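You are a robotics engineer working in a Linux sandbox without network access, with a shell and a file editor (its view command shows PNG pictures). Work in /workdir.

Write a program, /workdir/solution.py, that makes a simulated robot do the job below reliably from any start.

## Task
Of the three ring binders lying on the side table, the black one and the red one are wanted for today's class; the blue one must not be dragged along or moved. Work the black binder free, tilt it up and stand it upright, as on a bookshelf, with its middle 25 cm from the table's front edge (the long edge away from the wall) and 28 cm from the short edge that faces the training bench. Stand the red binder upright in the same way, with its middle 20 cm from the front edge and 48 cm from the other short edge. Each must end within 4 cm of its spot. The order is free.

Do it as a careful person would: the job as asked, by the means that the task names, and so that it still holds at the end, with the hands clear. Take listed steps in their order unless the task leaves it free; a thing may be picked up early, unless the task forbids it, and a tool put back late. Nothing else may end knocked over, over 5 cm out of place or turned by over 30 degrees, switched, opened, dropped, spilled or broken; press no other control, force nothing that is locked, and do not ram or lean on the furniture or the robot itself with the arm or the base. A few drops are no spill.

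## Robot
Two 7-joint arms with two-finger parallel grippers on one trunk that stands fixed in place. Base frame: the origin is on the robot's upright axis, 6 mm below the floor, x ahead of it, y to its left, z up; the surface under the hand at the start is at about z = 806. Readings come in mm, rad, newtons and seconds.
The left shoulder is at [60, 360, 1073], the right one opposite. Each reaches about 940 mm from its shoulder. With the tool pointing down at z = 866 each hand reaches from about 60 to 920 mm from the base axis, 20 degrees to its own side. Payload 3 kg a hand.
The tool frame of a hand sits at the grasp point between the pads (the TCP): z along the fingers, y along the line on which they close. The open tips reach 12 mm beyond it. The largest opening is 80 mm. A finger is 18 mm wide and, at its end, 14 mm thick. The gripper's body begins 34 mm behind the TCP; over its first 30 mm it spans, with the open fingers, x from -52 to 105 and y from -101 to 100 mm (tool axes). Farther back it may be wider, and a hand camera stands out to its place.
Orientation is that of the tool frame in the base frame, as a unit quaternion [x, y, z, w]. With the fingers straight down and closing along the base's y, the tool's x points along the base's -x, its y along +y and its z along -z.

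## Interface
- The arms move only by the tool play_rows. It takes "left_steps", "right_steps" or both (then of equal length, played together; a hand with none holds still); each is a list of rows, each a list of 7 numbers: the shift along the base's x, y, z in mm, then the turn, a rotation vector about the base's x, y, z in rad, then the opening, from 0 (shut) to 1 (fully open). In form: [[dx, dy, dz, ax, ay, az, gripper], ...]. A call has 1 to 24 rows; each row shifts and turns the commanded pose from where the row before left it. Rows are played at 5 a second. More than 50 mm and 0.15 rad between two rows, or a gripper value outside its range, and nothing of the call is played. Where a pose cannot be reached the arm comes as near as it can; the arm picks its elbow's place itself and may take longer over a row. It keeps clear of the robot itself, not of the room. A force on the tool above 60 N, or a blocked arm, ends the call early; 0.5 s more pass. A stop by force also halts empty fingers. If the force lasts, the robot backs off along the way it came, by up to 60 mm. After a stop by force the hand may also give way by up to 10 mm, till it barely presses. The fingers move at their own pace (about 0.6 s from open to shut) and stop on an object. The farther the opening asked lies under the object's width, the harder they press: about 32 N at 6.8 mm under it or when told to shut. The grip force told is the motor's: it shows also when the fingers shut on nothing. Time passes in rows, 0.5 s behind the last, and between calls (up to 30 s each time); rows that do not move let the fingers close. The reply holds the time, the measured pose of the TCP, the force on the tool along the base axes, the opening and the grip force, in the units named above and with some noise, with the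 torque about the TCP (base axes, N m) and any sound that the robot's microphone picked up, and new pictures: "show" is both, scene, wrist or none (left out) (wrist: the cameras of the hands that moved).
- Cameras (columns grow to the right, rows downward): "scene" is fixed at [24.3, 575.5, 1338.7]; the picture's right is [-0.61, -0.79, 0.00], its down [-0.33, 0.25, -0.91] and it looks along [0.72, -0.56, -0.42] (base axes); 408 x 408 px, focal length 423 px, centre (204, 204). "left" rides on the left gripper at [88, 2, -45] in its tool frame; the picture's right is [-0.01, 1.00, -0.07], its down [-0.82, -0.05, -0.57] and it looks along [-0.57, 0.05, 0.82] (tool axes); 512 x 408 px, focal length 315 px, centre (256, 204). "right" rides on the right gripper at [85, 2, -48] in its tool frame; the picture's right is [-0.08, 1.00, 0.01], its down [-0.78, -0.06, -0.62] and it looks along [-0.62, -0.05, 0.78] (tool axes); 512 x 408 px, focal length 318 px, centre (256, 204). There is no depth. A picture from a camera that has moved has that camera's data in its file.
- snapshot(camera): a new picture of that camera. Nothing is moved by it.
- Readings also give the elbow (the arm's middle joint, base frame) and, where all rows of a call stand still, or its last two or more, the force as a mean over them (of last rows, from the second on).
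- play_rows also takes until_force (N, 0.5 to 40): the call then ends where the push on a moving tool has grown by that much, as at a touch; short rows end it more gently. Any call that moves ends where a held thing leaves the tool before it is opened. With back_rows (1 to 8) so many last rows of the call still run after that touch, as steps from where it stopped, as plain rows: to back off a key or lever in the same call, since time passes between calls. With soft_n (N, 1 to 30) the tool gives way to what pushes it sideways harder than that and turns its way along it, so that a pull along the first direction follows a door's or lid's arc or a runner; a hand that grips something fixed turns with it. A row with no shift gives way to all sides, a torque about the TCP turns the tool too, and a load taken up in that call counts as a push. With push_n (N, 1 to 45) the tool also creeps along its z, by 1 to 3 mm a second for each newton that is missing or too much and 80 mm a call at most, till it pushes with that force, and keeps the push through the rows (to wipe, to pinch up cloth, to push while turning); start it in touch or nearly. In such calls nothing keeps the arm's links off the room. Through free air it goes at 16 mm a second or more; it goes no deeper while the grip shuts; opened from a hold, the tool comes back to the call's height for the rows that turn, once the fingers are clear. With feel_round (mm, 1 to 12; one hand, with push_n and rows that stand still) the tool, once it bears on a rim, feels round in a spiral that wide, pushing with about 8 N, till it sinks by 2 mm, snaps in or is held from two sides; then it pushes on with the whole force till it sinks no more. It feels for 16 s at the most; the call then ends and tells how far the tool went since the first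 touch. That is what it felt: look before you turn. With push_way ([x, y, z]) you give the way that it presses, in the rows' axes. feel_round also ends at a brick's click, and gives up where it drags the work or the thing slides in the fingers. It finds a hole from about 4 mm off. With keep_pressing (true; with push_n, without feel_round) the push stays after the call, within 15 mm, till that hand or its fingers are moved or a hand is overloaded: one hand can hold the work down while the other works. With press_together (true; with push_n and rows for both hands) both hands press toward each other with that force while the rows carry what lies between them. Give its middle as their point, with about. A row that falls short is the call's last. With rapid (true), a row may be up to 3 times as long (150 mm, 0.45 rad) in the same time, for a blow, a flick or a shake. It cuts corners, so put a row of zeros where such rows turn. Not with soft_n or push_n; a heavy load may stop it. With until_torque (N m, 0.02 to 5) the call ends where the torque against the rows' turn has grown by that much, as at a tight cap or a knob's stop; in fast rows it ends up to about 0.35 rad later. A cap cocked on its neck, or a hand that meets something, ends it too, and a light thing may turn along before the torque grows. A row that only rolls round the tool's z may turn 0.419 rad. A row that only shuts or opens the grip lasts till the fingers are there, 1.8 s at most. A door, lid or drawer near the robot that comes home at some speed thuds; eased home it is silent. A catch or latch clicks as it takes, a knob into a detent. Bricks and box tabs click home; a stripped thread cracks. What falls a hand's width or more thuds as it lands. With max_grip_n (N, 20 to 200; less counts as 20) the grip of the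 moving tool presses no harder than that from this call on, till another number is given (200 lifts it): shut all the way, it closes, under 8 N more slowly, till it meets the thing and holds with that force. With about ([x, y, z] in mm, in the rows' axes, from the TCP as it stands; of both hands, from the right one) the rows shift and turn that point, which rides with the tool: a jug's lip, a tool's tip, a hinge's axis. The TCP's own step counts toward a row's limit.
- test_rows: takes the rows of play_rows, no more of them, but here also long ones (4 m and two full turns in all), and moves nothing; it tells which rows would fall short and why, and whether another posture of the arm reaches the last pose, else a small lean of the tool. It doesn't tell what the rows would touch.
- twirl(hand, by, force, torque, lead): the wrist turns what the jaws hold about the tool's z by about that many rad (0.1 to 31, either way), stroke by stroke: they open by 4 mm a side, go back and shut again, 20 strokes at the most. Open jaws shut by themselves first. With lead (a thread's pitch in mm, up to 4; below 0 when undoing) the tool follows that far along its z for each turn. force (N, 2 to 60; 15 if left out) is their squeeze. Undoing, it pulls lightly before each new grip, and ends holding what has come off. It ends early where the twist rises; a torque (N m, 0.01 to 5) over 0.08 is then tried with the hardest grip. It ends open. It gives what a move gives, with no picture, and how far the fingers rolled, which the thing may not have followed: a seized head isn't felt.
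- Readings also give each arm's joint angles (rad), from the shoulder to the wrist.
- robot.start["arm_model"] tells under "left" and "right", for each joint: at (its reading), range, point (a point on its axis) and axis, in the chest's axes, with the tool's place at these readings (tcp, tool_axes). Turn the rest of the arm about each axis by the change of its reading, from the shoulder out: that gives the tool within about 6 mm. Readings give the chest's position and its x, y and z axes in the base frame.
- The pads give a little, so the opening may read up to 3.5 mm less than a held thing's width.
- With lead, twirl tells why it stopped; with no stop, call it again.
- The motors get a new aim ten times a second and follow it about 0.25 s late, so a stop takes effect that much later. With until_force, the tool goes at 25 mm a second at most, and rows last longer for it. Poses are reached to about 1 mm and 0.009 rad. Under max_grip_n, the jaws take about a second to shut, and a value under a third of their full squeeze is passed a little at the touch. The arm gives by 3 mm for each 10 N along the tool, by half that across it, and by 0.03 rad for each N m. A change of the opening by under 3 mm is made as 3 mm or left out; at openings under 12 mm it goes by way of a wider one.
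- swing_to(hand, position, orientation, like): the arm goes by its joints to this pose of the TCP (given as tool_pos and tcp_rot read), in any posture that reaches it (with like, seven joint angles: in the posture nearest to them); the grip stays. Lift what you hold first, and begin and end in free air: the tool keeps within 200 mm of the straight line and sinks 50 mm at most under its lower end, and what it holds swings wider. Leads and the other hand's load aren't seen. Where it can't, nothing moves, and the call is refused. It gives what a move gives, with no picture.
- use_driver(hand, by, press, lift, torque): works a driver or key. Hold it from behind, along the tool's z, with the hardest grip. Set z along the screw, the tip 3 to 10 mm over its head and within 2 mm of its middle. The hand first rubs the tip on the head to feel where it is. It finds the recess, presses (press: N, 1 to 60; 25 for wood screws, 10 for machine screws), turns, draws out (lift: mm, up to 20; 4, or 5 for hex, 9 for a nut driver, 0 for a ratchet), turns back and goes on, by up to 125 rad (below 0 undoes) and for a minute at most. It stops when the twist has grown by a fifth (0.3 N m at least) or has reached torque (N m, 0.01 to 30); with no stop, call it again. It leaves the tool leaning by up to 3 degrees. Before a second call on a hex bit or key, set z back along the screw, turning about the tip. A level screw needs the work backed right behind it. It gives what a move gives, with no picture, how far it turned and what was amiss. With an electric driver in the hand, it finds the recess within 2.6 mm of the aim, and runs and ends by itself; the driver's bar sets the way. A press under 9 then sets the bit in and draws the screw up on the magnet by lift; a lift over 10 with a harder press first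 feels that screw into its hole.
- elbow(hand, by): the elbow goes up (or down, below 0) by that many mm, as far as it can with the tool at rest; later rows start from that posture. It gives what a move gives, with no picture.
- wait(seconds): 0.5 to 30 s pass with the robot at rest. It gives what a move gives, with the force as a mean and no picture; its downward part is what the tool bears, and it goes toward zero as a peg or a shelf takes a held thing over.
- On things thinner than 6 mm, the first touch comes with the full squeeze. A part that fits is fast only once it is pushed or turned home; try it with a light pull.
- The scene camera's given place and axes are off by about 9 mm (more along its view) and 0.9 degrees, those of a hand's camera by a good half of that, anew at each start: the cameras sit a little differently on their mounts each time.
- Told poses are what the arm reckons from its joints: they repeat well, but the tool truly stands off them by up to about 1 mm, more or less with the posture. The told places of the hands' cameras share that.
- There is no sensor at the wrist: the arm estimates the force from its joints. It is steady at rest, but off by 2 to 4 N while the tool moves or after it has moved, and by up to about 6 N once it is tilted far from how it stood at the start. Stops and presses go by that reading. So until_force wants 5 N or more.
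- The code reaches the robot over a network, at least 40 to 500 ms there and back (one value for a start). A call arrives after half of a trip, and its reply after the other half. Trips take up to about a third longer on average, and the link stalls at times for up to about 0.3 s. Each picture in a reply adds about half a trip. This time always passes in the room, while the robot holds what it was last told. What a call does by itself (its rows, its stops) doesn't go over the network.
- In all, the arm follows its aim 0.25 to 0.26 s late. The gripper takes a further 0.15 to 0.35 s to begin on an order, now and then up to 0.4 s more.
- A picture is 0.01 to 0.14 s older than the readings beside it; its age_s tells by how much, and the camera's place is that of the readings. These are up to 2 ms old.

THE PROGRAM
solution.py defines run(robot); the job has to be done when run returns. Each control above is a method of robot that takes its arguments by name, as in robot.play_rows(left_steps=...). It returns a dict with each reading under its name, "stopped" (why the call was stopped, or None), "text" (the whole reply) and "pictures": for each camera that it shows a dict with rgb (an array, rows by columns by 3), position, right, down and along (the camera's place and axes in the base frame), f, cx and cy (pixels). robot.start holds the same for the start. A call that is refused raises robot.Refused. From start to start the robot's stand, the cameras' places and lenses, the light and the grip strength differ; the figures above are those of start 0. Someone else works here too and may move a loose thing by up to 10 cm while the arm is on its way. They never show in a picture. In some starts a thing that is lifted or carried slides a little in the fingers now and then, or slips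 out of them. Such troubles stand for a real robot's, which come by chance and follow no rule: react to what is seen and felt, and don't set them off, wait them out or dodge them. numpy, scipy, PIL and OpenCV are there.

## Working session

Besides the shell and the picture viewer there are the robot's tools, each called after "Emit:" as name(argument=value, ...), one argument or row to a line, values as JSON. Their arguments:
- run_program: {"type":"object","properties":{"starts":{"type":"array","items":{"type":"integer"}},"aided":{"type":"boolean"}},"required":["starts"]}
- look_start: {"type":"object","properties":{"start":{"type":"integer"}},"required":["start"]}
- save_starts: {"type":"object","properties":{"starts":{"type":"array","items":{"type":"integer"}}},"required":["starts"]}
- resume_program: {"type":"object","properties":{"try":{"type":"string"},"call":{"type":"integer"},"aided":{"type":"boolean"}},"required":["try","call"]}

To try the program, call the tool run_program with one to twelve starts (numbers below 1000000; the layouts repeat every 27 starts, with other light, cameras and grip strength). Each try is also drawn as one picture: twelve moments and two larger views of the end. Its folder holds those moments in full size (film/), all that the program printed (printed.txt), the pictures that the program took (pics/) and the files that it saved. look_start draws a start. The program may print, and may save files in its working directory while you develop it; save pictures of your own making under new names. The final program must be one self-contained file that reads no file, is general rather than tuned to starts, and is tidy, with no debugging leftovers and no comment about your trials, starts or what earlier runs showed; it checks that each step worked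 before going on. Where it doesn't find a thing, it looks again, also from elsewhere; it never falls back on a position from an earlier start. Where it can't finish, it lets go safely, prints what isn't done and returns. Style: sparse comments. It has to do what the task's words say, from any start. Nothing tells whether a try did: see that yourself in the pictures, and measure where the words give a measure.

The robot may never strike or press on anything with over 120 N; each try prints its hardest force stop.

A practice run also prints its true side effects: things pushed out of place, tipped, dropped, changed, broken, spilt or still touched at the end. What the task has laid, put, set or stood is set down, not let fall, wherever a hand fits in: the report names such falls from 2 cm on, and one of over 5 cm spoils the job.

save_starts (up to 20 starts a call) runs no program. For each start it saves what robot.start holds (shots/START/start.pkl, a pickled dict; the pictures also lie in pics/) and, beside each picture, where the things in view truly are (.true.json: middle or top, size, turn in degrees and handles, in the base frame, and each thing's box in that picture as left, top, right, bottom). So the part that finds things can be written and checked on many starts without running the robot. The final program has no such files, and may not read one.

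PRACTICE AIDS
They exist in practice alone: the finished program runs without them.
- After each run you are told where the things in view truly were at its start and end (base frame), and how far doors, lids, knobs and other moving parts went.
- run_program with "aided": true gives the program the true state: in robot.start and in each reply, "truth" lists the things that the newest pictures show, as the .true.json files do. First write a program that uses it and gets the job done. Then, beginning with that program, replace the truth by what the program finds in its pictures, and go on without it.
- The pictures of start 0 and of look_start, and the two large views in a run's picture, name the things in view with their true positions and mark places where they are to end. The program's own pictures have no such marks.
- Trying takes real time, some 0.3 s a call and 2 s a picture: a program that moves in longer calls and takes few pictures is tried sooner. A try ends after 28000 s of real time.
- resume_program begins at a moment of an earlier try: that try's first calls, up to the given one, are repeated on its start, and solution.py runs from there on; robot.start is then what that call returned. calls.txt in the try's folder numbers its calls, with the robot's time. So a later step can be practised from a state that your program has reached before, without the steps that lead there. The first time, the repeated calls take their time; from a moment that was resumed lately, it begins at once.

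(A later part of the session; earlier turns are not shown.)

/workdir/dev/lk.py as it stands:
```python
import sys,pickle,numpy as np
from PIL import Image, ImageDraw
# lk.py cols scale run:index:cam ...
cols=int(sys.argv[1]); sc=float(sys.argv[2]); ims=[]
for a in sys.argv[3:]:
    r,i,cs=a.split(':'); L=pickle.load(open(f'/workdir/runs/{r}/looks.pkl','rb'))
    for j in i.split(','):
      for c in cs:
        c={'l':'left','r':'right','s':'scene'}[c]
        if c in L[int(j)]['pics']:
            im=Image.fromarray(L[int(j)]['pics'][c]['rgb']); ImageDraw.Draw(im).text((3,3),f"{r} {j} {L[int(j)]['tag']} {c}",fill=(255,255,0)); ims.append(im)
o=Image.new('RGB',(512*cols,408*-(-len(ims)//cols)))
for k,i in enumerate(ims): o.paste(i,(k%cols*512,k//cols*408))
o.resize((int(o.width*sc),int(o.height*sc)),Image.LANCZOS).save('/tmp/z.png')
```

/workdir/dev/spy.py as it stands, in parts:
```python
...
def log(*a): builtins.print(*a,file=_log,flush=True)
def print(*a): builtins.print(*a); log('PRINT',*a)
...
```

```bash
cd /workdir; ls runs/014_start37; cat runs/014_start37/log.txt | cut -c1-230
```

```text
calls.txt
film
film.png
log.txt
looks.pkl
pics
printed.txt
solution.py
   3.5 l survey/look_from [624.1, 645.0, 1229.6] f [-0.3, 0.8, -2.0] w 80.1 0.0 q [-0.26  0.5  -0.21  0.95 -0.13  1.92 -0.43] 
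   7.0 r survey/look_from [617.0, -557.7, 1225.2] f [-0.3, 0.5, 0.8] w 80.1 0.1 q [-0.1   0.39 -0.22  1.11 -0.15  1.96 -0.28] 
LOOK 0 survey/look_from ('left', 'right') 7.0 [([682.0, 27.0, 898.0], 85.0, 90), ([697.0, 84.0, 826.0], 85.0, 90), ([706.0, -216.0, 826.0], 85.0, 90)]
LOOK 1 survey ('scene',) 7.0 [([682.0, 27.0, 898.0], 85.0, 90), ([697.0, 84.0, 826.0], 85.0, 90), ([706.0, -216.0, 826.0], 85.0, 90)]
   13.5 l survey/look_from [636.9, 472.5, 1227.9] f [-1.1, -1.1, -1.2] w 80.1 0.0 q [-0.31  0.2   0.02  1.39  0.25  1.7  -1.56] 
   17.8 r survey/look_from [645.4, -378.5, 1218.6] f [-0.7, 0.0, 0.8] w 80.1 0.0 q [-0.09  0.15 -0.    1.48  0.18  1.61 -1.39] 
LOOK 2 survey/look_from ('left', 'right') 17.8 [([682.0, 27.0, 898.0], 85.0, 90), ([697.0, 84.0, 826.0], 85.0, 90), ([706.0, -216.0, 826.0], 85.0, 90)]
   21.9 l survey/look_from [393.9, 199.0, 1188.6] f [-0.9, 1.9, -0.1] w 80.1 0.1 q [-0.2  -0.83  0.44  2.46  0.48  1.3  -0.06] 
   24.8 r survey/look_from [394.0, -109.3, 1179.3] f [0.3, -0.5, 0.1] w 80.1 0.0 q [ 0.06 -0.59  0.45  2.33  0.35  1.26  0.26] 
LOOK 3 survey/look_from ('left', 'right') 24.8 [([682.0, 27.0, 898.0], 85.0, 90), ([697.0, 84.0, 826.0], 85.0, 90), ([706.0, -216.0, 826.0], 85.0, 90)]
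SEE locate black True 0.00 -> 0.81 [681.8  25.7 900.8] [ 1.6 -0.3 -5.3] ['94,93,35,32', '86,86,31']
SEE locate red True 0.00 -> 0.84 [696.2  84.4 828.2] [ 2.1 -0.1 -5.2] ['84,83,61,53', '82,82,62']
SEE locate blue True 0.00 -> 0.89 [ 704.  -218.3  837.2] [  7.9 179.8  -0.1] ['91,91,74,47', '86,86,60']
   38.9 r work_free/park/swing [450.8, -370.1, 1294.8] f [0.0, 1.3, -0.6] w 80.1 0.1 q [ 0.18 -0.53 -0.2   2.02  0.04  1.59 -0.56] 
   43.3 l work_free/swing [825.7, 6.3, 1068.1] f [-0.5, 1.9, 2.2] w 80.1 0.0 q [ 0.36  0.77  0.17  1.11 -0.46  0.81 -2.55] 
   45.1 l work_free/go [864.6, 7.3, 974.1] f [-1.1, 0.7, -0.1] w 80.1 0.0 q [ 0.36  1.04  0.15  0.87 -0.47  0.77 -2.57] 
LOOK 4 work_free/confirm ('scene', 'right') 45.1 [([682.0, 27.0, 898.0], 85.0, 90), ([697.0, 84.0, 826.0], 85.0, 90), ([706.0, -216.0, 826.0], 85.0, 90)]
SEE locate black True 0.76 -> 0.77 [679.7  25.5 901.9] [ 1.9  0.2 -5. ] ['83,80,80,43', '77,76,48']
SEE has_moved black False 0.76 -> 0.76 [680.3  24.5 902.9] [ 2.  -0.1 -5.2] ['83,80,80,43', '77,76,48']
   50.6 l work_free/feel [864.7, 7.5, 939.2] f [-1.2, 1.5, 2.9] w 80.1 0.1 q [ 0.36  1.08  0.14  0.88 -0.48  0.72 -2.55] 
   53.7 l work_free/feel [812.6, 12.1, 939.8] f [4.9, 0.5, 0.5] w 80.1 0.1 q [ 0.4   0.84  0.07  1.31 -0.5   0.54 -2.44] 
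   55.6 l work_free [812.2, 11.7, 983.6] f [0.0, 0.3, -1.2] w 80.1 0.1 q [ 0.39  0.78  0.09  1.3  -0.49  0.61 -2.47] 
   57.7 l look_over/park [811.4, 11.6, 1120.1] f [-0.1, 1.2, -1.8] w 80.1 0.1 q [ 0.37  0.68  0.16  1.13 -0.42  0.88 -2.58] 
   61.4 l look_over/park/swing [447.8, 459.8, 1302.2] f [0.9, 1.5, -1.4] w 80.1 0.1 q [-0.05 -0.5  -0.23  1.99  0.12  1.58 -0.82] 
LOOK 5 look_over ('scene',) 61.4 [([642.0, 30.0, 898.0], 85.0, 90), ([697.0, 84.0, 826.0], 85.0, 90), ([706.0, -216.0, 826.0], 85.0, 90)]
LOOK 6 look_over/look_from ('left', 'right') 61.4 [([642.0, 30.0, 898.0], 85.0, 90), ([697.0, 84.0, 826.0], 85.0, 90), ([706.0, -216.0, 826.0], 85.0, 90)]
SEE track black False 0.40 -> 0.40 [680.3  24.5 902.9] [ 2.  -0.1 -5.2] []
SEE locate black True 0.40 -> 0.94 [639.2  28.1 902.8] [ 1.8 -0.1 -5. ] ['94,94,72,62', '94,93,57']
SEE track red False 0.74 -> 0.74 [695.8  83.8 830.7] [ 2.1 -0.1 -5. ] []
SEE locate red True 0.74 -> 0.75 [695.4  84.2 831.7] [ 2.1 -0.1 -4.8] ['75,74,54,54', '73,73,50']
SEE track blue True 0.86 -> 0.85 [ 703.7 -217.9  836.6] [  7.8 179.8   0.1] []
   70.6 r take/touch/touch [648.4, 26.5, 973.7] f [-0.1, 0.3, 0.7] w 0.0 35.8 q [ 0.44  0.58  0.18  1.5  -0.12  1.08  0.65] 
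   74.0 r touch/touch/feel [648.4, 26.8, 946.9] f [-0.2, 0.6, 1.5] w 0.0 35.4 q [ 0.44  0.61  0.18  1.52 -0.12  1.03  0.65] stopped in row 12 (right hand): the force on the tool changed by as much as was asked; the commanded pose 
TOUCH black -3.5 size [326.4 293.7  71.2]
   76.4 r stand/take [557.9, 26.4, 1166.2] f [0.4, 0.0, 0.1] w 80.1 0.1 q [ 0.46  0.22  0.23  1.54 -0.05  1.38  0.69] 
   79.0 r stand/take/swing [440.1, 43.2, 1077.2] f [1.1, 0.7, 1.3] w 80.1 0.0 q [ 0.7   0.01  0.38  2.21 -1.18  1.18  0.41] 
LOOK 7 stand/take/confirm ('scene', 'left') 79.0 [([642.0, 30.0, 898.0], 85.0, 90), ([697.0, 84.0, 826.0], 85.0, 90), ([706.0, -216.0, 826.0], 85.0, 90)]
SEE has_moved black False 0.93 -> 0.93 [639.2  28.2 899.3] [ 1.8 -0.1 -5. ] []
   82.7 r stand/take [431.3, 48.9, 906.3] f [-1.3, 1.1, 1.2] w 80.1 0.0 q [ 0.84  0.46  0.35  2.19 -1.58  1.46  1.02] 
LOOK 8 stand/take/confirm ('scene', 'left') 82.7 [([642.0, 30.0, 898.0], 85.0, 90), ([697.0, 84.0, 826.0], 85.0, 90), ([706.0, -216.0, 826.0], 85.0, 90)]
SEE has_moved black False 0.89 -> 0.89 [639.2  28.2 899.3] [ 1.8 -0.1 -5. ] []
   88.8 r stand/take [497.9, 40.0, 902.0] f [-2.9, 1.0, 0.1] w 80.1 0.0 q [ 0.87  0.61  0.23  2.09 -1.77  1.61  1.12] 
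   91.1 r stand/take/grip [498.0, 39.9, 900.7] f [-2.8, 0.4, 0.2] w 67.1 51.5 q [ 0.87  0.61  0.23  2.08 -1.77  1.61  1.13] 
LOOK 9 stand/take/confirm ('scene', 'left') 91.1 [([642.0, 30.0, 898.0], 86.0, 90), ([697.0, 84.0, 826.0], 85.0, 90), ([706.0, -216.0, 826.0], 85.0, 90)]
SEE has_moved black False 0.88 -> 0.88 [639.2  28.2 899.3] [ 1.8 -0.1 -5. ] []
   98.1 r stand [657.2, -28.0, 1201.5] f [-0.2, 1.0, -14.1] w 67.1 51.6 q [ 0.43  0.62  0.28  0.83 -0.39  1.84 -1.06] 
   103.8 r stand [795.0, -355.6, 1201.5] f [-0.3, 1.9, -14.6] w 67.1 50.9 q [-0.29  0.46  0.42  1.2  -0.24  1.26 -2.93] 
   107.0 r stand [802.6, -423.2, 1129.3] f [0.1, 0.3, -14.3] w 67.1 51.0 q [-0.38  0.49  0.4   1.35 -0.22  1.08 -3.02] 
   110.6 r stand/feel [802.1, -422.5, 1103.6] f [-1.1, 0.4, -10.4] w 67.1 50.6 q [-0.39  0.49  0.39  1.41 -0.23  1.02 -3.01] stopped in row 14 (right hand): the force on the tool changed by as much as was asked; the commanded pose
   114.3 r stand/let_go/grip [802.3, -423.7, 1102.6] f [-0.1, 1.1, 1.3] w 80.1 0.1 q [-0.39  0.5   0.39  1.41 -0.23  1.01 -3.01] 
   116.3 r stand/let_go [786.1, -421.7, 1161.7] f [-0.2, 0.7, -1.2] w 80.1 0.0 q [-0.4   0.42  0.41  1.37 -0.2   1.12 -3.03] 
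   117.6 r look_over/park [786.0, -422.2, 1193.9] f [-0.4, -0.2, 0.8] w 80.1 0.0 q [-0.39  0.43  0.41  1.28 -0.2   1.21 -3.04] 
   122.0 r look_over/park/swing [451.4, -369.9, 1294.5] f [1.2, 0.8, 0.7] w 80.1 0.0 q [ 0.18 -0.53 -0.2   2.02  0.04  1.58 -0.56] 
LOOK 10 look_over ('scene',) 122.0 [([799.0, -426.0, 959.0], -96.0, 0), ([697.0, 84.0, 826.0], 85.0, 90), ([706.0, -216.0, 826.0], 85.0, 90)]
LOOK 11 look_over/look_from ('left', 'right') 122.0 [([799.0, -426.0, 959.0], -96.0, 0), ([697.0, 84.0, 826.0], 85.0, 90), ([706.0, -216.0, 826.0], 85.0, 90)]
SEE track black True 0.80 -> 0.83 [ 798.8 -425.8  962.7] [-65.3  71.6  65.5] []
SEE track red True 0.87 -> 0.87 [694.2  83.2 832.1] [ 2.  -0.1 -4.8] []
SEE track blue True 0.90 -> 0.91 [ 703.7 -217.4  837.2] [  8.  179.8   0. ] []
   128.5 l take/touch/touch [703.5, 81.2, 903.3] f [-0.3, -0.1, -0.2] w 0.0 39.0 q [ 0.26  0.66  0.18  1.56 -0.13  0.94  0.48] 
   131.9 l touch/touch/feel [704.4, 81.7, 875.5] f [0.4, 1.8, -0.5] w 0.0 38.6 q [ 0.27  0.7   0.17  1.56 -0.14  0.89  0.48] stopped in row 12 (left hand): the force on the tool changed by as much as was asked; the commanded pose 
TOUCH red -4.3 size [326.4 293.7  71.2]
   134.4 l stand/take [613.7, 81.4, 1095.8] f [-0.5, 1.2, -1.1] w 79.8 0.2 q [ 0.26  0.2   0.23  1.75 -0.05  1.2   0.5 ] 
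   138.3 l stand/take/swing [495.0, 95.2, 1005.5] f [1.3, 0.2, 2.0] w 79.8 0.0 q [ 0.37 -0.14  0.18  2.54 -2.19  0.38  0.9 ] 
LOOK 12 stand/take/confirm ('scene', 'right') 138.3 [([799.0, -426.0, 959.0], -96.0, 0), ([697.0, 84.0, 826.0], 85.0, 90), ([706.0, -216.0, 826.0], 85.0, 90)]
SEE has_moved red False 0.86 -> 0.86 [694.3  83.3 827.9] [ 2.  -0.1 -4.8] []
   142.0 l stand/take [484.9, 102.2, 833.9] f [1.8, -0.8, 2.3] w 79.8 0.0 q [ 0.53  0.38  0.18  2.62 -2.58  1.23  1.42] 
LOOK 13 stand/take/confirm ('scene', 'right') 142.0 [([799.0, -426.0, 959.0], -96.0, 0), ([697.0, 84.0, 826.0], 85.0, 90), ([706.0, -216.0, 826.0], 85.0, 90)]
SEE has_moved red False 0.84 -> 0.84 [694.3  83.3 827.9] [ 2.  -0.1 -4.8] []
   148.5 l stand/take [552.6, 95.6, 831.7] f [-0.5, 1.6, 1.6] w 79.8 0.1 q [ 0.53  0.58  0.11  2.46 -2.68  1.5   1.44] 
   150.7 l stand/take/grip [552.8, 95.6, 830.0] f [-0.2, 1.9, -2.5] w 67.1 51.0 q [ 0.53  0.58  0.11  2.45 -2.68  1.5   1.44] 
LOOK 14 stand/take/confirm ('scene', 'right') 150.7 [([799.0, -426.0, 959.0], -96.0, 0), ([697.0, 84.0, 827.0], 91.0, 90), ([706.0, -216.0, 826.0], 85.0, 90)]
SEE has_moved red False 0.83 -> 0.83 [694.3  83.3 827.9] [ 2.  -0.1 -4.8] []
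   157.6 l stand [765.2, 110.1, 1128.9] f [-0.1, 0.6, -14.2] w 67.1 51.3 q [ 0.2   0.72  0.21  0.89 -0.05  1.52 -1.2 ] 
   164.0 l stand [820.3, 334.0, 1129.9] f [1.7, -0.3, -17.5] w 67.1 50.7 q [ 0.07  0.71 -0.06  0.9   0.05  1.45 -0.07] 
   165.1 l stand [820.4, 334.1, 1129.7] f [0.0, -0.2, -17.3] w 67.1 51.4 q [ 0.07  0.71 -0.06  0.9   0.05  1.45 -0.07] 
   168.3 l stand/feel [819.1, 333.9, 1105.7] f [-0.9, 1.4, -10.2] w 67.1 50.7 q [ 0.07  0.69 -0.06  1.    0.04  1.38 -0.08] stopped in row 12 (left hand): the force on the tool changed by as much as was asked; the commanded pose n
   172.1 l stand/let_go/grip [820.2, 334.1, 1105.2] f [-0.8, -0.9, 1.3] w 80.1 0.1 q [ 0.07  0.69 -0.06  0.99  0.04  1.38 -0.08] 
   174.3 l stand/let_go [808.4, 335.4, 1164.9] f [0.7, -0.4, -2.3] w 80.1 0.1 q [ 0.06  0.68 -0.06  0.86  0.04  1.52 -0.07] 
   175.7 l look_over/park [789.1, 335.4, 1197.1] f [1.1, 0.1, 0.8] w 80.1 0.0 q [ 0.07  0.6  -0.06  0.9   0.04  1.55 -0.07] 
   178.6 l look_over/park/swing [447.5, 459.1, 1302.5] f [0.3, 1.0, -1.1] w 80.1 0.0 q [-0.03 -0.51 -0.24  2.    0.12  1.58 -0.81] 
LOOK 15 look_over ('scene',) 178.6 [([799.0, -426.0, 959.0], -96.0, 0), ([817.0, 331.0, 959.0], -96.0, 0), ([706.0, -216.0, 826.0], 85.0, 90)]
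LOOK 16 look_over/look_from ('left', 'right') 178.6 [([799.0, -426.0, 959.0], -96.0, 0), ([817.0, 331.0, 959.0], -96.0, 0), ([706.0, -216.0, 826.0], 85.0, 90)]
SEE track black True 0.83 -> 0.83 [ 798.9 -425.9  962.7] [-65.4  71.6  65.5] []
SEE track red True 0.87 -> 0.86 [816.8 330.2 964.3] [-65.2  71.6  65.5] []
SEE track blue True 0.86 -> 0.87 [ 703.8 -217.4  836.5] [  7.9 179.8  -0.1] []
END [803.9, -403.4, 798.9, -425.9] [819.9, 331.8, 816.8, 330.2]
PRINT The black binder stands on its spot.
PRINT The red binder stands on its spot.
```

View /workdir/runs/014_start37/film.png

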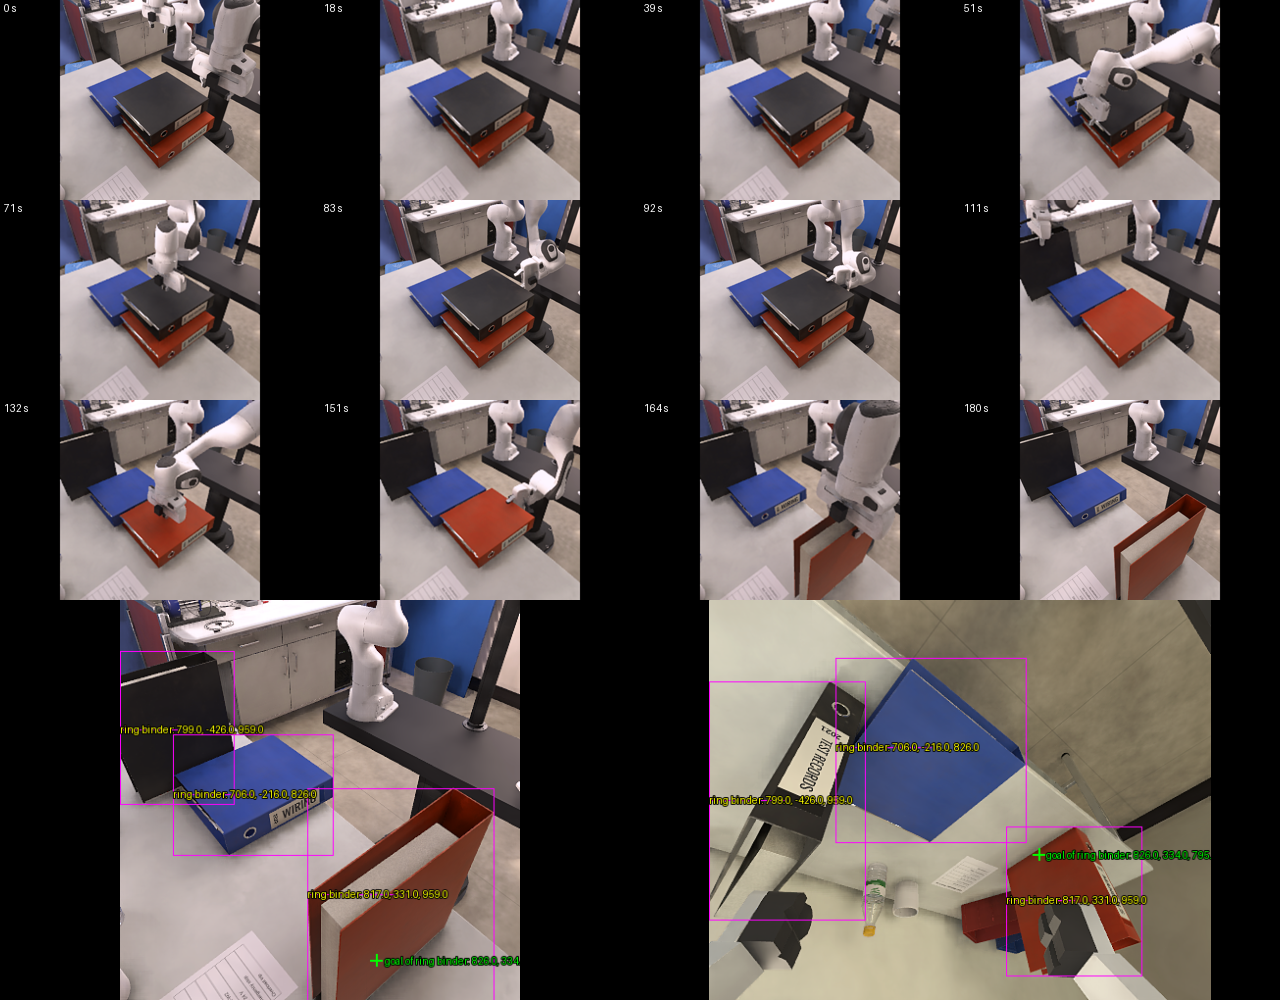

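```bash
cd /workdir/dev && cat > goals.py <<'EOF'
import glob,pickle,json,re
G={}
for d in sorted(glob.glob('/workdir/runs/*_start*')):
    s=int(d.split('start')[-1])%27
    if s in G: continue
    try: L=pickle.load(open(d+'/looks.pkl','rb'))
    except Exception: continue
    for r in L:
        for x in r['truth']:
            if 'table top' in x['name']: G[s]=[*x['top'],x['yaw']]
json.dump(G,open('goals.json','w')); print(sorted(set(range(27))-set(G)))
EOF
python3 goals.py
cat > ev.py <<'EOF'
import sys,glob,json,re,numpy as np
G=json.load(open('/workdir/dev/goals.json'))
for p in sys.argv[1:]:
  for d in sorted(glob.glob(f'/workdir/runs/{p}_start*'),key=lambda d:int(d.split('start')[-1])):
    s=int(d.split('start')[-1]); t=open(d+'/log.txt').read(); o=[s]
    m=re.search(r'^END (\[.*?\]) (\[.*?\])',t,re.M)
    if m:
        for e,(a,b) in zip(m.groups(),((-120,-470),(-170,270))):
            e=np.array(json.loads(e)); g=G.get(str(s%27))
            if g:
                y=np.radians(g[3]-180); R=np.array([[np.cos(y),-np.sin(y)],[np.sin(y),np.cos(y)]]); err=(e[2:]-g[:2])@R-[a,b]
            else: err=e[2:]-e[:2]; o.append('~')
            o.append('%2.0f(%3.0f,%3.0f)'%(np.linalg.norm(err),*err))
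    o.append('touch '+','.join(re.findall(r'^TOUCH \w+ (\S+)',t,re.M)))
    ag=[float(x) for x in re.findall(r'^SEE (?:track|locate) \w+ True \S+ -> (\S+)',t,re.M)]
    hm=[float(x) for x in re.findall(r'^SEE has_moved \w+ False \S+ -> (\S+)',t,re.M)]
    o.append('ag %.2f hm %.2f'%(min(ag+[1]),min(hm+[1])))
    o.append('pulls %d'%len(re.findall('work_free/swing',t)))
    o+=re.findall(r'^SEE (locate \w+ False)',t,re.M)
    o+=[x[:70] for x in re.findall(r'^PRINT (.*)',t,re.M) if 'stands on' not in x]
    o+=sorted(set(x[:60] for x in re.findall(r'^      ! (.*)',t,re.M)))
    print(*o)
EOF
python3 ev.py 014; df -h /workdir | tail -1
```

```text
[]
1  7( -6,  3)  3(  0, -3) touch 2.6,2.7 ag 0.76 hm 0.83 pulls 1
12 14( -3,-14)  6(  4, -3) touch 1.0,-1.3 ag 0.63 hm 0.86 pulls 1
37 21(-10,-18)  9( -8, -3) touch -3.5,-4.3 ag 0.75 hm 0.76 pulls 1
/dev/vda        252G  2.7G   79G   4% /
```

Emit:
run_program(
  starts=[108,109,110,111,112,113,114,115,116,117,118,119],
)

```text
start 108: the program ran to its end; ended at 161 s after 76 calls; force stops 0; side effects: none; picture: runs/015_start108/film.png
truly, at the start (base frame, mm): ring binder middle [635.0, 63.0, 911.0], turned 94.0 degrees; side table top top [910.0, 129.0, 806.0], turned -176.0 degrees; ring binder middle [637.0, 111.0, 837.0], turned 94.0 degrees; ring binder middle [687.0, -158.0, 837.0], turned 94.0 degrees
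truly, at the end (base frame, mm): ring binder middle [820.0, -346.0, 965.0], turned -87.0 degrees; side table top top [910.0, 129.0, 806.0], turned -176.0 degrees; ring binder middle [715.0, 383.0, 965.0], turned -87.0 degrees; ring binder middle [687.0, -158.0, 837.0], turned 94.0 degrees
The black binder stands on its spot.
The red binder stands on its spot.

start 109: the program ran to its end; ended at 147 s after 76 calls; force stops 0; side effects: none; picture: runs/015_start109/film.png
truly, at the start (base frame, mm): ring binder middle [694.0, 70.0, 906.0], turned 89.0 degrees; side table top top [944.0, 108.0, 803.0], turned 179.0 degrees; ring binder middle [669.0, 122.0, 834.0], turned 89.0 degrees; ring binder middle [690.0, -160.0, 834.0], turned 89.0 degrees
truly, at the end (base frame, mm): ring binder middle [812.0, -369.0, 968.0], turned -92.0 degrees; side table top top [944.0, 108.0, 803.0], turned 179.0 degrees; ring binder middle [769.0, 375.0, 968.0], turned -92.0 degrees; ring binder middle [690.0, -160.0, 834.0], turned 89.0 degrees
The black binder stands on its spot.
The red binder stands on its spot.

start 110: the program ran to its end; ended at 184 s after 93 calls; force stops 0; side effects: none; picture: runs/015_start110/film.png
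truly, at the start (base frame, mm): ring binder middle [672.0, 79.0, 910.0], turned 93.0 degrees; side table top top [942.0, 186.0, 803.0], turned -177.0 degrees; ring binder middle [667.0, 186.0, 835.0], turned 93.0 degrees; ring binder middle [681.0, -106.0, 835.0], turned 93.0 degrees
truly, at the end (base frame, mm): ring binder middle [840.0, -298.0, 958.0], turned -88.0 degrees; side table top top [942.0, 186.0, 803.0], turned -177.0 degrees; ring binder middle [761.0, 439.0, 958.0], turned -94.0 degrees; ring binder middle [681.0, -106.0, 835.0], turned 93.0 degrees
Looking again: the red binder slipped out.
The black binder stands on its spot.
The red binder stands on its spot.

start 111: the program ran to its end; ended at 196 s after 98 calls; force stops 1, the hardest at 60 N; side effects: none; picture: runs/015_start111/film.png
truly, at the start (base frame, mm): ring binder middle [628.0, 113.0, 900.0], turned 94.0 degrees; side table top top [905.0, 230.0, 794.0], turned -176.0 degrees; ring binder middle [630.0, 222.0, 826.0], turned 94.0 degrees; ring binder middle [676.0, -58.0, 826.0], turned 94.0 degrees
truly, at the end (base frame, mm): ring binder middle [817.0, -248.0, 959.0], turned -86.0 degrees; side table top top [905.0, 230.0, 794.0], turned -176.0 degrees; ring binder middle [711.0, 482.0, 959.0], turned -86.0 degrees; ring binder middle [676.0, -58.0, 826.0], turned 94.0 degrees
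Looking again: the red binder was held up on its way: stopped in row 21 (left hand): the force on the tool passed its limit at 60 N (the readings are from after the stop); the commanded pose is now the measured one.
The black binder stands on its spot.
The red binder stands on its spot.

start 112: the program ran to its end; ended at 199 s after 112 calls; force stops 1, the hardest at 60 N; side effects: none; picture: runs/015_start112/film.png
truly, at the start (base frame, mm): ring binder middle [658.0, -129.0, 908.0], turned 85.0 degrees; side table top top [952.0, 19.0, 798.0], turned 175.0 degrees; ring binder middle [675.0, 56.0, 831.0], turned 85.0 degrees; ring binder middle [649.0, -234.0, 831.0], turned 85.0 degrees
truly, at the end (base frame, mm): ring binder middle [782.0, -451.0, 957.0], turned -96.0 degrees; side table top top [952.0, 19.0, 798.0], turned 175.0 degrees; ring binder middle [803.0, 299.0, 957.0], turned -95.0 degrees; ring binder middle [648.0, -234.0, 831.0], turned 85.0 degrees
Looking again: the red binder was held up on its way: stopped in row 18 (left hand): the force on the tool passed its limit at 60 N (the readings are from after the stop); the commanded pose is now the measured one.
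Looking again: the red binder slipped out.
The black binder stands on its spot.
The red binder stands on its spot.

start 113: the program ran to its end; ended at 175 s after 76 calls; force stops 0; side effects: none; picture: runs/015_start113/film.png
truly, at the start (base frame, mm): ring binder middle [691.0, -15.0, 902.0], turned 87.0 degrees; side table top top [979.0, 77.0, 793.0], turned 178.0 degrees; ring binder middle [704.0, 97.0, 825.0], turned 88.0 degrees; ring binder middle [722.0, -187.0, 825.0], turned 88.0 degrees
truly, at the end (base frame, mm): ring binder middle [843.0, -392.0, 958.0], turned -92.0 degrees; side table top top [979.0, 77.0, 793.0], turned 178.0 degrees; ring binder middle [814.0, 349.0, 958.0], turned -92.0 degrees; ring binder middle [722.0, -187.0, 826.0], turned 88.0 degrees
The black binder stands on its spot.
The red binder stands on its spot.

start 114: the program ran to its end; ended at 153 s after 75 calls; force stops 0; side effects: none; picture: runs/015_start114/film.png
truly, at the start (base frame, mm): ring binder middle [668.0, 179.0, 907.0], turned 96.0 degrees; ring binder middle [628.0, 226.0, 834.0], turned 96.0 degrees; ring binder middle [663.0, -83.0, 834.0], turned 96.0 degrees
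truly, at the end (base frame, mm): ring binder middle [831.0, -260.0, 955.0], turned -84.0 degrees; side table top top [899.0, 246.0, 803.0], turned -174.0 degrees; ring binder middle [696.0, 492.0, 955.0], turned -84.0 degrees; ring binder middle [662.0, -84.0, 834.0], turned 97.0 degrees
The black binder stands on its spot.
The red binder stands on its spot.

start 115: the program ran to its end; ended at 172 s after 76 calls; force stops 0; side effects: none; picture: runs/015_start115/film.png
truly, at the start (base frame, mm): ring binder middle [655.0, 12.0, 904.0], turned 97.0 degrees; side table top top [913.0, 218.0, 795.0], turned -173.0 degrees; ring binder middle [635.0, 194.0, 828.0], turned 97.0 degrees; ring binder middle [669.0, -91.0, 828.0], turned 97.0 degrees
truly, at the end (base frame, mm): ring binder middle [845.0, -287.0, 954.0], turned -84.0 degrees; side table top top [913.0, 218.0, 795.0], turned -173.0 degrees; ring binder middle [710.0, 458.0, 954.0], turned -83.0 degrees; ring binder middle [669.0, -91.0, 828.0], turned 97.0 degrees
The black binder stands on its spot.
The red binder stands on its spot.

start 116: the program ran to its end; ended at 148 s after 76 calls; force stops 0; side effects: none; picture: runs/015_start116/film.png
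truly, at the start (base frame, mm): ring binder middle [670.0, 92.0, 894.0], turned 90.0 degrees; side table top top [951.0, 140.0, 791.0], turned -180.0 degrees; ring binder middle [675.0, 141.0, 822.0], turned 90.0 degrees; ring binder middle [716.0, -149.0, 822.0], turned 90.0 degrees
truly, at the end (base frame, mm): ring binder middle [826.0, -348.0, 953.0], turned -91.0 degrees; side table top top [951.0, 140.0, 791.0], turned -180.0 degrees; ring binder middle [775.0, 401.0, 953.0], turned -91.0 degrees; ring binder middle [716.0, -149.0, 822.0], turned 90.0 degrees
The black binder stands on its spot.
The red binder stands on its spot.

start 117: the program ran to its end; ended at 151 s after 76 calls; force stops 0; side effects: none; picture: runs/015_start117/film.png
truly, at the start (base frame, mm): ring binder middle [646.0, 15.0, 914.0], turned 84.0 degrees; side table top top [932.0, 33.0, 802.0], turned 174.0 degrees; ring binder middle [656.0, 66.0, 836.0], turned 84.0 degrees; ring binder middle [665.0, -227.0, 836.0], turned 84.0 degrees
truly, at the end (base frame, mm): ring binder middle [757.0, -437.0, 964.0], turned -96.0 degrees; side table top top [932.0, 33.0, 802.0], turned 174.0 degrees; ring binder middle [795.0, 308.0, 965.0], turned -105.0 degrees; ring binder middle [665.0, -227.0, 836.0], turned 84.0 degrees
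The black binder stands on its spot.
The red binder stands on its spot.

start 118: the program ran to its end; ended at 169 s after 76 calls; force stops 0; side effects: none; picture: runs/015_start118/film.png
truly, at the start (base frame, mm): ring binder middle [682.0, 29.0, 898.0], turned 85.0 degrees; side table top top [971.0, 49.0, 795.0], turned 175.0 degrees; ring binder middle [697.0, 82.0, 826.0], turned 85.0 degrees; ring binder middle [706.0, -217.0, 826.0], turned 85.0 degrees
truly, at the end (base frame, mm): ring binder middle [799.0, -430.0, 959.0], turned -96.0 degrees; side table top top [971.0, 49.0, 795.0], turned 175.0 degrees; ring binder middle [820.0, 332.0, 959.0], turned -95.0 degrees; ring binder middle [706.0, -217.0, 826.0], turned 85.0 degrees
The black binder stands on its spot.
The red binder stands on its spot.

start 119: the program ran to its end; ended at 150 s after 76 calls; force stops 0; side effects: none; picture: runs/015_start119/film.png
truly, at the start (base frame, mm): ring binder middle [631.0, -15.0, 905.0], turned 93.0 degrees; side table top top [900.0, 172.0, 796.0], turned -177.0 degrees; ring binder middle [621.0, 170.0, 828.0], turned 93.0 degrees; ring binder middle [636.0, -120.0, 828.0], turned 93.0 degrees
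truly, at the end (base frame, mm): ring binder middle [802.0, -318.0, 955.0], turned -87.0 degrees; side table top top [900.0, 172.0, 796.0], turned -177.0 degrees; ring binder middle [716.0, 428.0, 955.0], turned -87.0 degrees; ring binder middle [636.0, -120.0, 828.0], turned 93.0 degrees
The black binder stands on its spot.
The red binder stands on its spot.
```

```bash
cd /workdir/dev; python3 ev.py 015; for s in 110 111 112 117; do echo == $s; awk '/TOUCH red/{p=1} p' ../runs/015_start$s/log.txt | grep -E "stand |stand/(feel|let_go)|PRINT|red True|take/grip" | cut -c1-190; done
```

```text
108  8( -6,  5)  6( -6, -2) touch 1.6,1.7 ag 0.73 hm 0.81 pulls 1
109  6( -4, -4) 12( -8, -9) touch 1.0,0.4 ag 0.71 hm 0.78 pulls 1
110 11( -7, -9) 12(  6,-11) touch 0.2,0.7 ag 0.51 hm 0.54 pulls 1 Looking again: the red binder slipped out.
111  1( -0, -1)  7( -4, -6) touch -0.0,0.5,1.0 ag 0.76 hm 0.88 pulls 1 Looking again: the red binder was held up on its way: stopped in row 2
112 13( -8,-10)  4( -3, -3) touch -1.0,-2.7 ag 0.64 hm 0.78 pulls 1 Looking again: the red binder was held up on its way: stopped in row 1 Looking again: the red binder slipped out.
113  2(  1, -2)  5( -3, -3) touch -5.3,-4.9 ag 0.71 hm 0.90 pulls 1
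114 27(  1,-27)  6( -3, -5) touch 1.1,0.9 ag 0.65 hm 0.83 pulls 1
115 27( -7,-26)  7( -0, -7) touch -0.9,-1.5 ag 0.71 hm 0.69 pulls 1
116 12( -5,-11) 11( -5,-10) touch 0.4,-0.3 ag 0.66 hm 0.82 pulls 1
117 14( -2,-14) 15( 10,-11) touch -2.2,-2.0 ag 0.68 hm 0.63 pulls 1
118 22( -9,-20)  6( -5, -3) touch -0.1,-1.2 ag 0.55 hm 0.80 pulls 1
119 16( -3,-16)  7(  3, -6) touch -0.1,-1.8 ag 0.69 hm 0.88 pulls 1
== 110
   132.0 l stand/take/grip [534.3, 178.9, 840.5] f [1.2, -5.7, -3.8] w 70.0 35.9 q [ 0.45  0.5   0.1   2.62 -2.65  1.56  1.48] 
   137.6 l stand [739.6, 212.6, 1130.7] f [-1.6, 0.2, 5.1] w 0.0 21.3 q [ 0.22  0.41 -0.03  1.37  0.09  1.3  -1.35] stopped in row 22 (left hand): the held thing left the tool; the commanded
   140.8 l stand/let_go/grip [739.7, 213.2, 1129.6] f [-1.0, -0.4, 0.5] w 80.0 0.0 q [ 0.22  0.41 -0.03  1.37  0.1   1.3  -1.35] 
   142.6 l stand/let_go [736.2, 217.3, 1184.0] f [1.2, -1.0, -0.9] w 80.0 0.1 q [ 0.21  0.41 -0.03  1.23  0.09  1.44 -1.35] 
PRINT Looking again: the red binder slipped out.
SEE locate red True 0.04 -> 0.70 [738.5 209.2 959.3] [-1.5 90.5  1.6] ['70,70,69,54', '70,70,70']
SEE locate red True 0.69 -> 0.67 [743.5 210.1 955.7] [-3.  90.6  3. ] ['42,42,38,37', '65,65,39']
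SEE locate red True 0.54 -> 0.51 [737.3 201.3 959.3] [-3. 90.  3.] ['54,45,40,36', '52,43,41']
   166.3 l stand/take/grip [743.3, 208.5, 1092.1] f [-3.1, -0.5, 1.6] w 70.0 36.1 q [ 0.1   0.47  0.12  1.36  0.03  1.29 -1.33] 
SEE locate red True 0.63 -> 0.63 [732.5 236.  993.5] [ 115.   -24.3 -132.4] ['58,58,51,34', '62,54,54']
   173.1 l stand [754.7, 426.0, 1119.2] f [-0.5, -2.7, 4.0] w 71.7 35.8 q [ 0.03  0.4  -0.16  1.42  0.09  1.23 -0.09] 
   174.3 l stand [755.8, 446.1, 1119.2] f [-1.4, -1.3, 3.8] w 71.7 35.9 q [ 0.01  0.41 -0.17  1.4   0.09  1.24 -0.12] 
   175.8 l stand/feel [755.3, 447.2, 1119.2] f [-2.2, -0.4, -7.9] w 71.7 35.8 q [ 0.01  0.41 -0.17  1.41  0.09  1.24 -0.13] stopped in row 4 (left hand): the force on the tool changed by as 
   178.1 l stand/let_go/grip [756.7, 447.1, 1119.1] f [-0.7, -1.5, -1.6] w 79.8 0.1 q [ 0.01  0.42 -0.17  1.4   0.09  1.24 -0.13] 
   179.9 l stand/let_go [750.4, 447.2, 1178.8] f [0.3, -0.6, -0.7] w 80.0 0.0 q [ 0.    0.41 -0.17  1.26  0.08  1.39 -0.12] 
SEE track red True 0.14 -> 0.78 [764.5 436.4 960.7] [-66.7  71.6  66.2] []
PRINT The black binder stands on its spot.
PRINT The red binder stands on its spot.
== 111
   128.0 l stand/take/grip [485.0, 211.5, 830.5] f [1.4, 0.9, -2.9] w 69.9 65.9 q [ 0.45  0.5   0.12  2.75 -2.58  1.68  1.54] 
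   133.2 l stand [641.2, 240.6, 1122.2] f [-1.7, -2.9, -0.7] w 72.1 0.7 q [ 0.5  -0.07 -0.28  2.13 -0.07  0.72 -1.26] stopped in row 21 (left hand): the force on the tool passed its limit at
   139.3 l stand [484.9, 211.3, 828.5] f [1.1, 2.7, 0.0] w 69.9 66.3 q [ 0.4   0.56  0.17  2.74 -2.6   1.8   1.54] 
   141.2 l stand/let_go/grip [484.7, 211.0, 828.3] f [1.3, 2.8, 0.8] w 79.9 0.0 q [ 0.39  0.52  0.18  2.75 -2.61  1.71  1.51] 
   143.1 l stand/let_go [425.3, 212.1, 829.6] f [2.6, 0.5, 0.6] w 79.9 0.1 q [ 0.43  0.52  0.27  2.87 -2.47  1.83  1.57] 
PRINT Looking again: the red binder was held up on its way: stopped in row 21 (left hand): the force on the tool passed its limit at 60 N (the readings are from after the stop); the commande
SEE track red True 0.44 -> 0.86 [648.8 222.5 827.5] [2.3 0.1 3.6] []
   174.3 l stand/take/grip [507.0, 213.3, 830.6] f [1.2, 3.1, -0.4] w 69.9 65.8 q [ 0.46  0.51  0.07  2.71 -2.65  1.65  1.53] 
   180.2 l stand [701.9, 255.5, 1132.6] f [-2.4, -3.3, 4.9] w 69.4 66.1 q [ 0.48  0.28 -0.39  1.57  0.19  1.27 -1.37] 
   185.6 l stand [711.4, 486.1, 1132.7] f [-2.6, -2.4, 6.0] w 69.4 66.2 q [ 0.37  0.33 -0.66  1.57  0.22  1.22 -0.24] 
   186.4 l stand [711.5, 486.0, 1132.6] f [-2.0, -2.7, 8.2] w 69.4 65.7 q [ 0.37  0.33 -0.66  1.57  0.22  1.22 -0.24] 
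   187.6 l stand/feel [710.9, 485.9, 1132.5] f [-0.7, -0.9, 0.3] w 69.4 66.1 q [ 0.37  0.33 -0.66  1.58  0.21  1.21 -0.24] stopped in row 3 (left hand): the force on the tool changed by as m
   190.8 l stand/let_go/grip [710.8, 486.4, 1131.2] f [-0.2, 0.4, 1.7] w 79.9 0.1 q [ 0.36  0.33 -0.65  1.57  0.22  1.22 -0.24] 
   192.6 l stand/let_go [704.7, 485.7, 1191.3] f [-1.1, -0.2, -1.2] w 79.9 0.1 q [ 0.35  0.31 -0.65  1.44  0.2   1.37 -0.23] 
SEE locate red True 0.54 -> 0.76 [713.  482.4 962.1] [-72.5  67.4  72.5] ['79,76,76,34', '75,74,74']
PRINT The black binder stands on its spot.
PRINT The red binder stands on its spot.
== 112
   127.3 l stand/take/grip [536.5, 66.9, 835.3] f [1.9, 0.0, -1.1] w 72.1 48.8 q [ 0.54  0.58  0.17  2.45 -2.63  1.51  1.4 ] 
   133.8 l stand [755.5, 78.9, 1122.7] f [2.3, -1.0, -13.1] w 72.1 48.4 q [ 0.21  0.72  0.28  0.9  -0.11  1.5  -1.15] 
   137.8 l stand [774.6, 180.0, 1130.4] f [1.4, -0.7, 1.2] w 72.1 0.1 q [ 0.22  0.56  0.04  1.14 -0.03  1.35  0.07] stopped in row 18 (left hand): the force on the tool passed its limit at 6
   139.1 l stand/feel [775.3, 181.9, 1135.0] f [2.9, 1.2, 4.3] w 0.0 37.2 q [ 0.21  0.56  0.04  1.13 -0.03  1.35  0.07] stopped in row 4 (left hand): the force on the tool changed by as much
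   143.0 l stand/let_go/grip [776.1, 182.5, 1133.9] f [1.2, -1.2, 1.3] w 80.1 0.0 q [ 0.21  0.57  0.04  1.12 -0.02  1.36  0.07] 
   144.8 l stand/let_go [770.5, 182.3, 1190.1] f [2.2, -0.5, 0.3] w 80.1 0.0 q [ 0.22  0.59  0.04  0.93 -0.03  1.52  0.07] 
PRINT Looking again: the red binder was held up on its way: stopped in row 18 (left hand): the force on the tool passed its limit at 60 N (the readings are from after the stop); the commande
SEE track red True 0.13 -> 0.87 [779.1 167.9 961.5] [-57.7  76.8  56.8] []
   160.7 l stand/take/grip [780.8, 172.5, 1097.5] f [1.1, -1.1, 0.6] w 72.1 48.7 q [ 0.21  0.6   0.06  1.17 -0.02  1.29 -0.02] 
   164.0 l stand [796.6, 273.0, 1136.9] f [1.8, -0.3, 0.2] w 0.0 37.7 q [0.12 0.58 0.   1.1  0.01 1.36 0.02] stopped in row 11 (left hand): the held thing left the tool; the commanded pose i
   165.6 l stand/let_go/grip [796.2, 273.7, 1136.1] f [1.2, -1.3, 1.7] w 79.4 0.0 q [0.11 0.58 0.   1.1  0.01 1.36 0.02] 
   167.4 l stand/let_go [790.2, 274.9, 1195.6] f [1.4, -2.0, -0.3] w 79.4 0.0 q [0.11 0.61 0.   0.9  0.01 1.53 0.02] 
PRINT Looking again: the red binder slipped out.
SEE locate red True 0.17 -> 0.86 [793.5 240.  961.4] [-65.5  72.5  64.6] ['85,84,84,29', '85,85,85']
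   184.0 l stand/take/grip [793.3, 244.7, 1097.9] f [3.8, -1.8, 3.0] w 72.1 48.9 q [ 0.14  0.58  0.02  1.19 -0.01  1.28  0.06] 
   187.9 l stand [803.3, 302.4, 1120.4] f [1.7, -0.3, -13.9] w 72.1 49.0 q [ 0.08  0.61  0.    1.09  0.    1.36 -0.01] 
   190.9 l stand/feel [803.6, 302.2, 1098.0] f [2.9, -1.0, -11.2] w 72.1 49.0 q [ 0.08  0.6   0.    1.16  0.    1.29 -0.01] stopped in row 12 (left hand): the force on the tool changed by as
   193.1 l stand/let_go/grip [802.7, 302.0, 1098.8] f [1.4, 0.1, 0.7] w 80.1 0.1 q [ 0.08  0.6   0.    1.15  0.    1.31 -0.01] 
   194.9 l stand/let_go [797.4, 303.1, 1158.5] f [1.3, -0.7, 0.4] w 80.1 0.1 q [ 0.08  0.61  0.    0.99  0.    1.46 -0.01] 
SEE track red True 0.86 -> 0.87 [803.2 298.9 961.5] [-65.9  72.1  65.3] []
PRINT The black binder stands on its spot.
PRINT The red binder stands on its spot.
== 117
   128.7 l stand/take/grip [517.1, 79.6, 839.9] f [-2.9, -1.2, -1.8] w 73.6 36.9 q [ 0.57  0.54  0.15  2.53 -2.65  1.53  1.42] 
   134.5 l stand [737.5, 87.8, 1130.7] f [-0.9, -0.4, -9.6] w 74.0 37.3 q [ 0.26  0.61  0.16  1.06 -0.01  1.46 -1.2 ] 
   139.9 l stand [788.5, 320.5, 1136.0] f [-1.2, -2.7, 3.5] w 76.4 37.1 q [ 0.13  0.53 -0.12  1.18  0.08  1.34 -0.09] 
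   140.6 l stand [788.4, 320.4, 1136.0] f [-1.4, -2.8, 3.5] w 76.4 37.0 q [ 0.13  0.53 -0.12  1.18  0.08  1.34 -0.09] 
   142.1 l stand/feel [788.5, 320.7, 1135.9] f [-1.6, -0.9, -1.8] w 76.4 37.3 q [ 0.13  0.53 -0.12  1.18  0.08  1.35 -0.09] stopped in row 4 (left hand): the force on the tool changed by as 
   144.9 l stand/let_go/grip [788.9, 321.3, 1135.4] f [-1.6, -1.8, 0.0] w 80.0 0.0 q [ 0.13  0.54 -0.12  1.16  0.08  1.35 -0.09] 
   146.6 l stand/let_go [782.8, 323.2, 1194.9] f [-1.7, -0.2, -1.7] w 80.0 0.1 q [ 0.12  0.56 -0.12  0.98  0.08  1.52 -0.09] 
SEE track red True 0.16 -> 0.82 [799.5 307.1 967.4] [-58.5  75.1  58.8] []
PRINT The black binder stands on its spot.
PRINT The red binder stands on its spot.
```

```bash
cd /workdir/dev; for s in $(seq 108 119); do echo -n "$s: "; grep -E " stand \[| stand/feel|take/grip" ../runs/015_start$s/log.txt | sed -E 's/.* ([lr]) stand([a-z\/]*) \[[^,]*,[^,]*, ([0-9]*)[^]]*\] f \[[^,]*,[^,]*, ([^]]*)\] w ([0-9.]*) ([0-9]*).*/\1\2 z\3 f\4 w\5 g\6 |/' | sed 's#/take/grip#G#; s#/feel#F#' | tr '\n' ' '; echo; done; ls ../runs/015_start117/film; python3 lk.py 3 0.8 015_start110:16,17,18,19:lrs
```

```text
108: rG z913 f-1.9 w69.1 g52 | r z1202 f-16.0 w69.1 g52 | r z1200 f-17.4 w69.1 g52 | r z1128 f-16.2 w69.1 g51 | rF z1105 f-15.1 w69.1 g52 | lG z840 f1.4 w69.1 g52 | l z1128 f-16.8 w69.0 g51 | l z1127 f-18.1 w69.0 g51 | l z1127 f-18.3 w69.0 g51 | lF z1113 f-17.2 w69.0 g51 | 
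109: rG z909 f-2.0 w67.7 g36 | r z1205 f-15.0 w68.4 g36 | r z1206 f-15.8 w67.4 g35 | r z1136 f-15.4 w67.4 g35 | rF z1120 f-16.3 w67.4 g35 | lG z836 f-5.8 w67.4 g36 | l z1136 f-19.1 w68.2 g36 | l z1136 f-18.0 w67.4 g35 | l z1136 f-17.9 w67.4 g35 | lF z1136 f-15.3 w67.2 g34 | 
110: rG z912 f-1.0 w70.0 g35 | r z1189 f-17.1 w70.2 g35 | r z1188 f-17.9 w70.2 g35 | r z1115 f-16.9 w70.2 g36 | rF z1091 f-12.9 w70.2 g36 | lG z840 f-3.8 w70.0 g35 | l z1130 f5.1 w0.0 g21 | lG z1092 f1.6 w70.0 g36 | l z1119 f4.0 w71.7 g35 | l z1119 f3.8 w71.7 g35 | lF z1119 f-7.9 w71.7 g35 | 
111: rG z903 f-1.4 w69.9 g65 | r z1199 f-10.0 w69.9 g66 | r z1174 f-9.7 w69.9 g65 | r z1126 f-10.2 w69.9 g66 | rF z1105 f-7.3 w69.9 g65 | lG z830 f-2.9 w69.9 g65 | l z1122 f-0.7 w72.1 g0 | l z828 f0.0 w69.9 g66 | lG z830 f-0.4 w69.9 g65 | l z1132 f4.9 w69.4 g66 | l z1132 f6.0 w69.4 g66 | l z1132 f8.2 w69.4 g65 | lF z1132 f0.3 w69.4 g66 | 
112: rG z912 f2.0 w72.4 g48 | r z1196 f-15.2 w72.1 g48 | r z1170 f-15.3 w72.1 g48 | r z1120 f-14.9 w72.1 g48 | rF z1102 f-12.5 w72.1 g47 | lG z835 f-1.1 w72.1 g48 | l z1122 f-13.1 w72.1 g48 | l z1130 f1.2 w72.1 g0 | lF z1135 f4.3 w0.0 g37 | lG z1097 f0.6 w72.1 g48 | l z1136 f0.2 w0.0 g37 | lG z1097 f3.0 w72.1 g48 | l z1120 f-13.9 w72.1 g49 | lF z1098 f-11.2 w72.1 g49 | 
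113: rG z906 f-4.5 w71.5 g47 | r z1206 f-8.3 w71.5 g47 | r z1181 f-6.0 w71.5 g47 | r z1130 f-6.8 w71.5 g47 | rF z1102 f-4.6 w71.5 g48 | lG z831 f-3.9 w71.5 g47 | l z1130 f-9.0 w71.5 g47 | l z1130 f-7.0 w71.5 g48 | l z1130 f-7.0 w71.5 g48 | lF z1102 f-5.1 w71.5 g47 | 
114: rG z911 f-2.8 w68.0 g35 | r z1181 f-10.6 w68.0 g36 | r z1181 f-13.0 w68.0 g35 | r z1110 f-13.2 w68.0 g35 | rF z1087 f-9.2 w68.0 g35 | lG z839 f-3.6 w68.0 g36 | l z1109 f-16.0 w68.0 g36 | l z1109 f-13.3 w68.0 g36 | lF z1084 f-9.6 w68.0 g36 | 
115: rG z909 f1.3 w72.1 g28 | r z1193 f-7.8 w72.4 g28 | r z1143 f-9.5 w72.4 g27 | r z1117 f-9.0 w72.4 g27 | rF z1092 f-4.4 w72.4 g28 | lG z832 f3.8 w72.4 g28 | l z1119 f-10.9 w72.4 g28 | l z1119 f-10.2 w72.4 g27 | l z1119 f-10.2 w72.4 g27 | lF z1092 f-7.1 w72.4 g27 | 
116: rG z897 f-5.1 w67.2 g29 | r z1189 f-18.0 w67.2 g29 | r z1189 f-17.6 w67.2 g29 | r z1117 f-20.0 w67.2 g29 | rF z1102 f-12.4 w67.2 g29 | lG z824 f-2.1 w67.2 g29 | l z1116 f-18.1 w67.5 g30 | l z1117 f-18.2 w67.5 g30 | l z1117 f-18.3 w67.5 g30 | lF z1099 f-15.2 w67.5 g29 | 
117: rG z919 f0.4 w73.6 g37 | r z1211 f-8.2 w73.6 g37 | r z1209 f-10.5 w73.6 g37 | r z1130 f-10.2 w73.6 g37 | rF z1104 f-7.6 w73.6 g36 | lG z839 f-1.8 w73.6 g36 | l z1130 f-9.6 w74.0 g37 | l z1136 f3.5 w76.4 g37 | l z1136 f3.5 w76.4 g37 | lF z1135 f-1.8 w76.4 g37 | 
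118: rG z901 f-0.4 w67.2 g65 | r z1197 f-8.5 w67.2 g65 | r z1196 f-6.8 w67.2 g66 | r z1123 f-8.8 w67.2 g66 | rF z1102 f-3.4 w67.2 g66 | lG z829 f3.2 w67.2 g65 | l z1123 f-7.0 w67.2 g66 | l z1122 f-7.6 w67.2 g66 | l z1123 f-7.2 w67.2 g65 | lF z1103 f-5.4 w67.2 g65 | 
119: rG z909 f-4.5 w72.4 g35 | r z1195 f-21.0 w72.4 g35 | r z1169 f-19.6 w72.4 g35 | r z1118 f-20.4 w72.4 g35 | rF z1094 f-17.5 w72.4 g35 | lG z831 f-5.4 w72.4 g35 | l z1119 f-18.4 w72.4 g35 | l z1119 f-20.3 w72.4 g34 | l z1119 f-20.4 w72.4 g34 | lF z1092 f-19.4 w72.4 g35 | 
00_0s.png
01_18s.png
02_37s.png
03_50s.png
04_61s.png
05_67s.png
06_84s.png
07_95s.png
08_113s.png
09_129s.png
10_140s.png
11_151s.png
```

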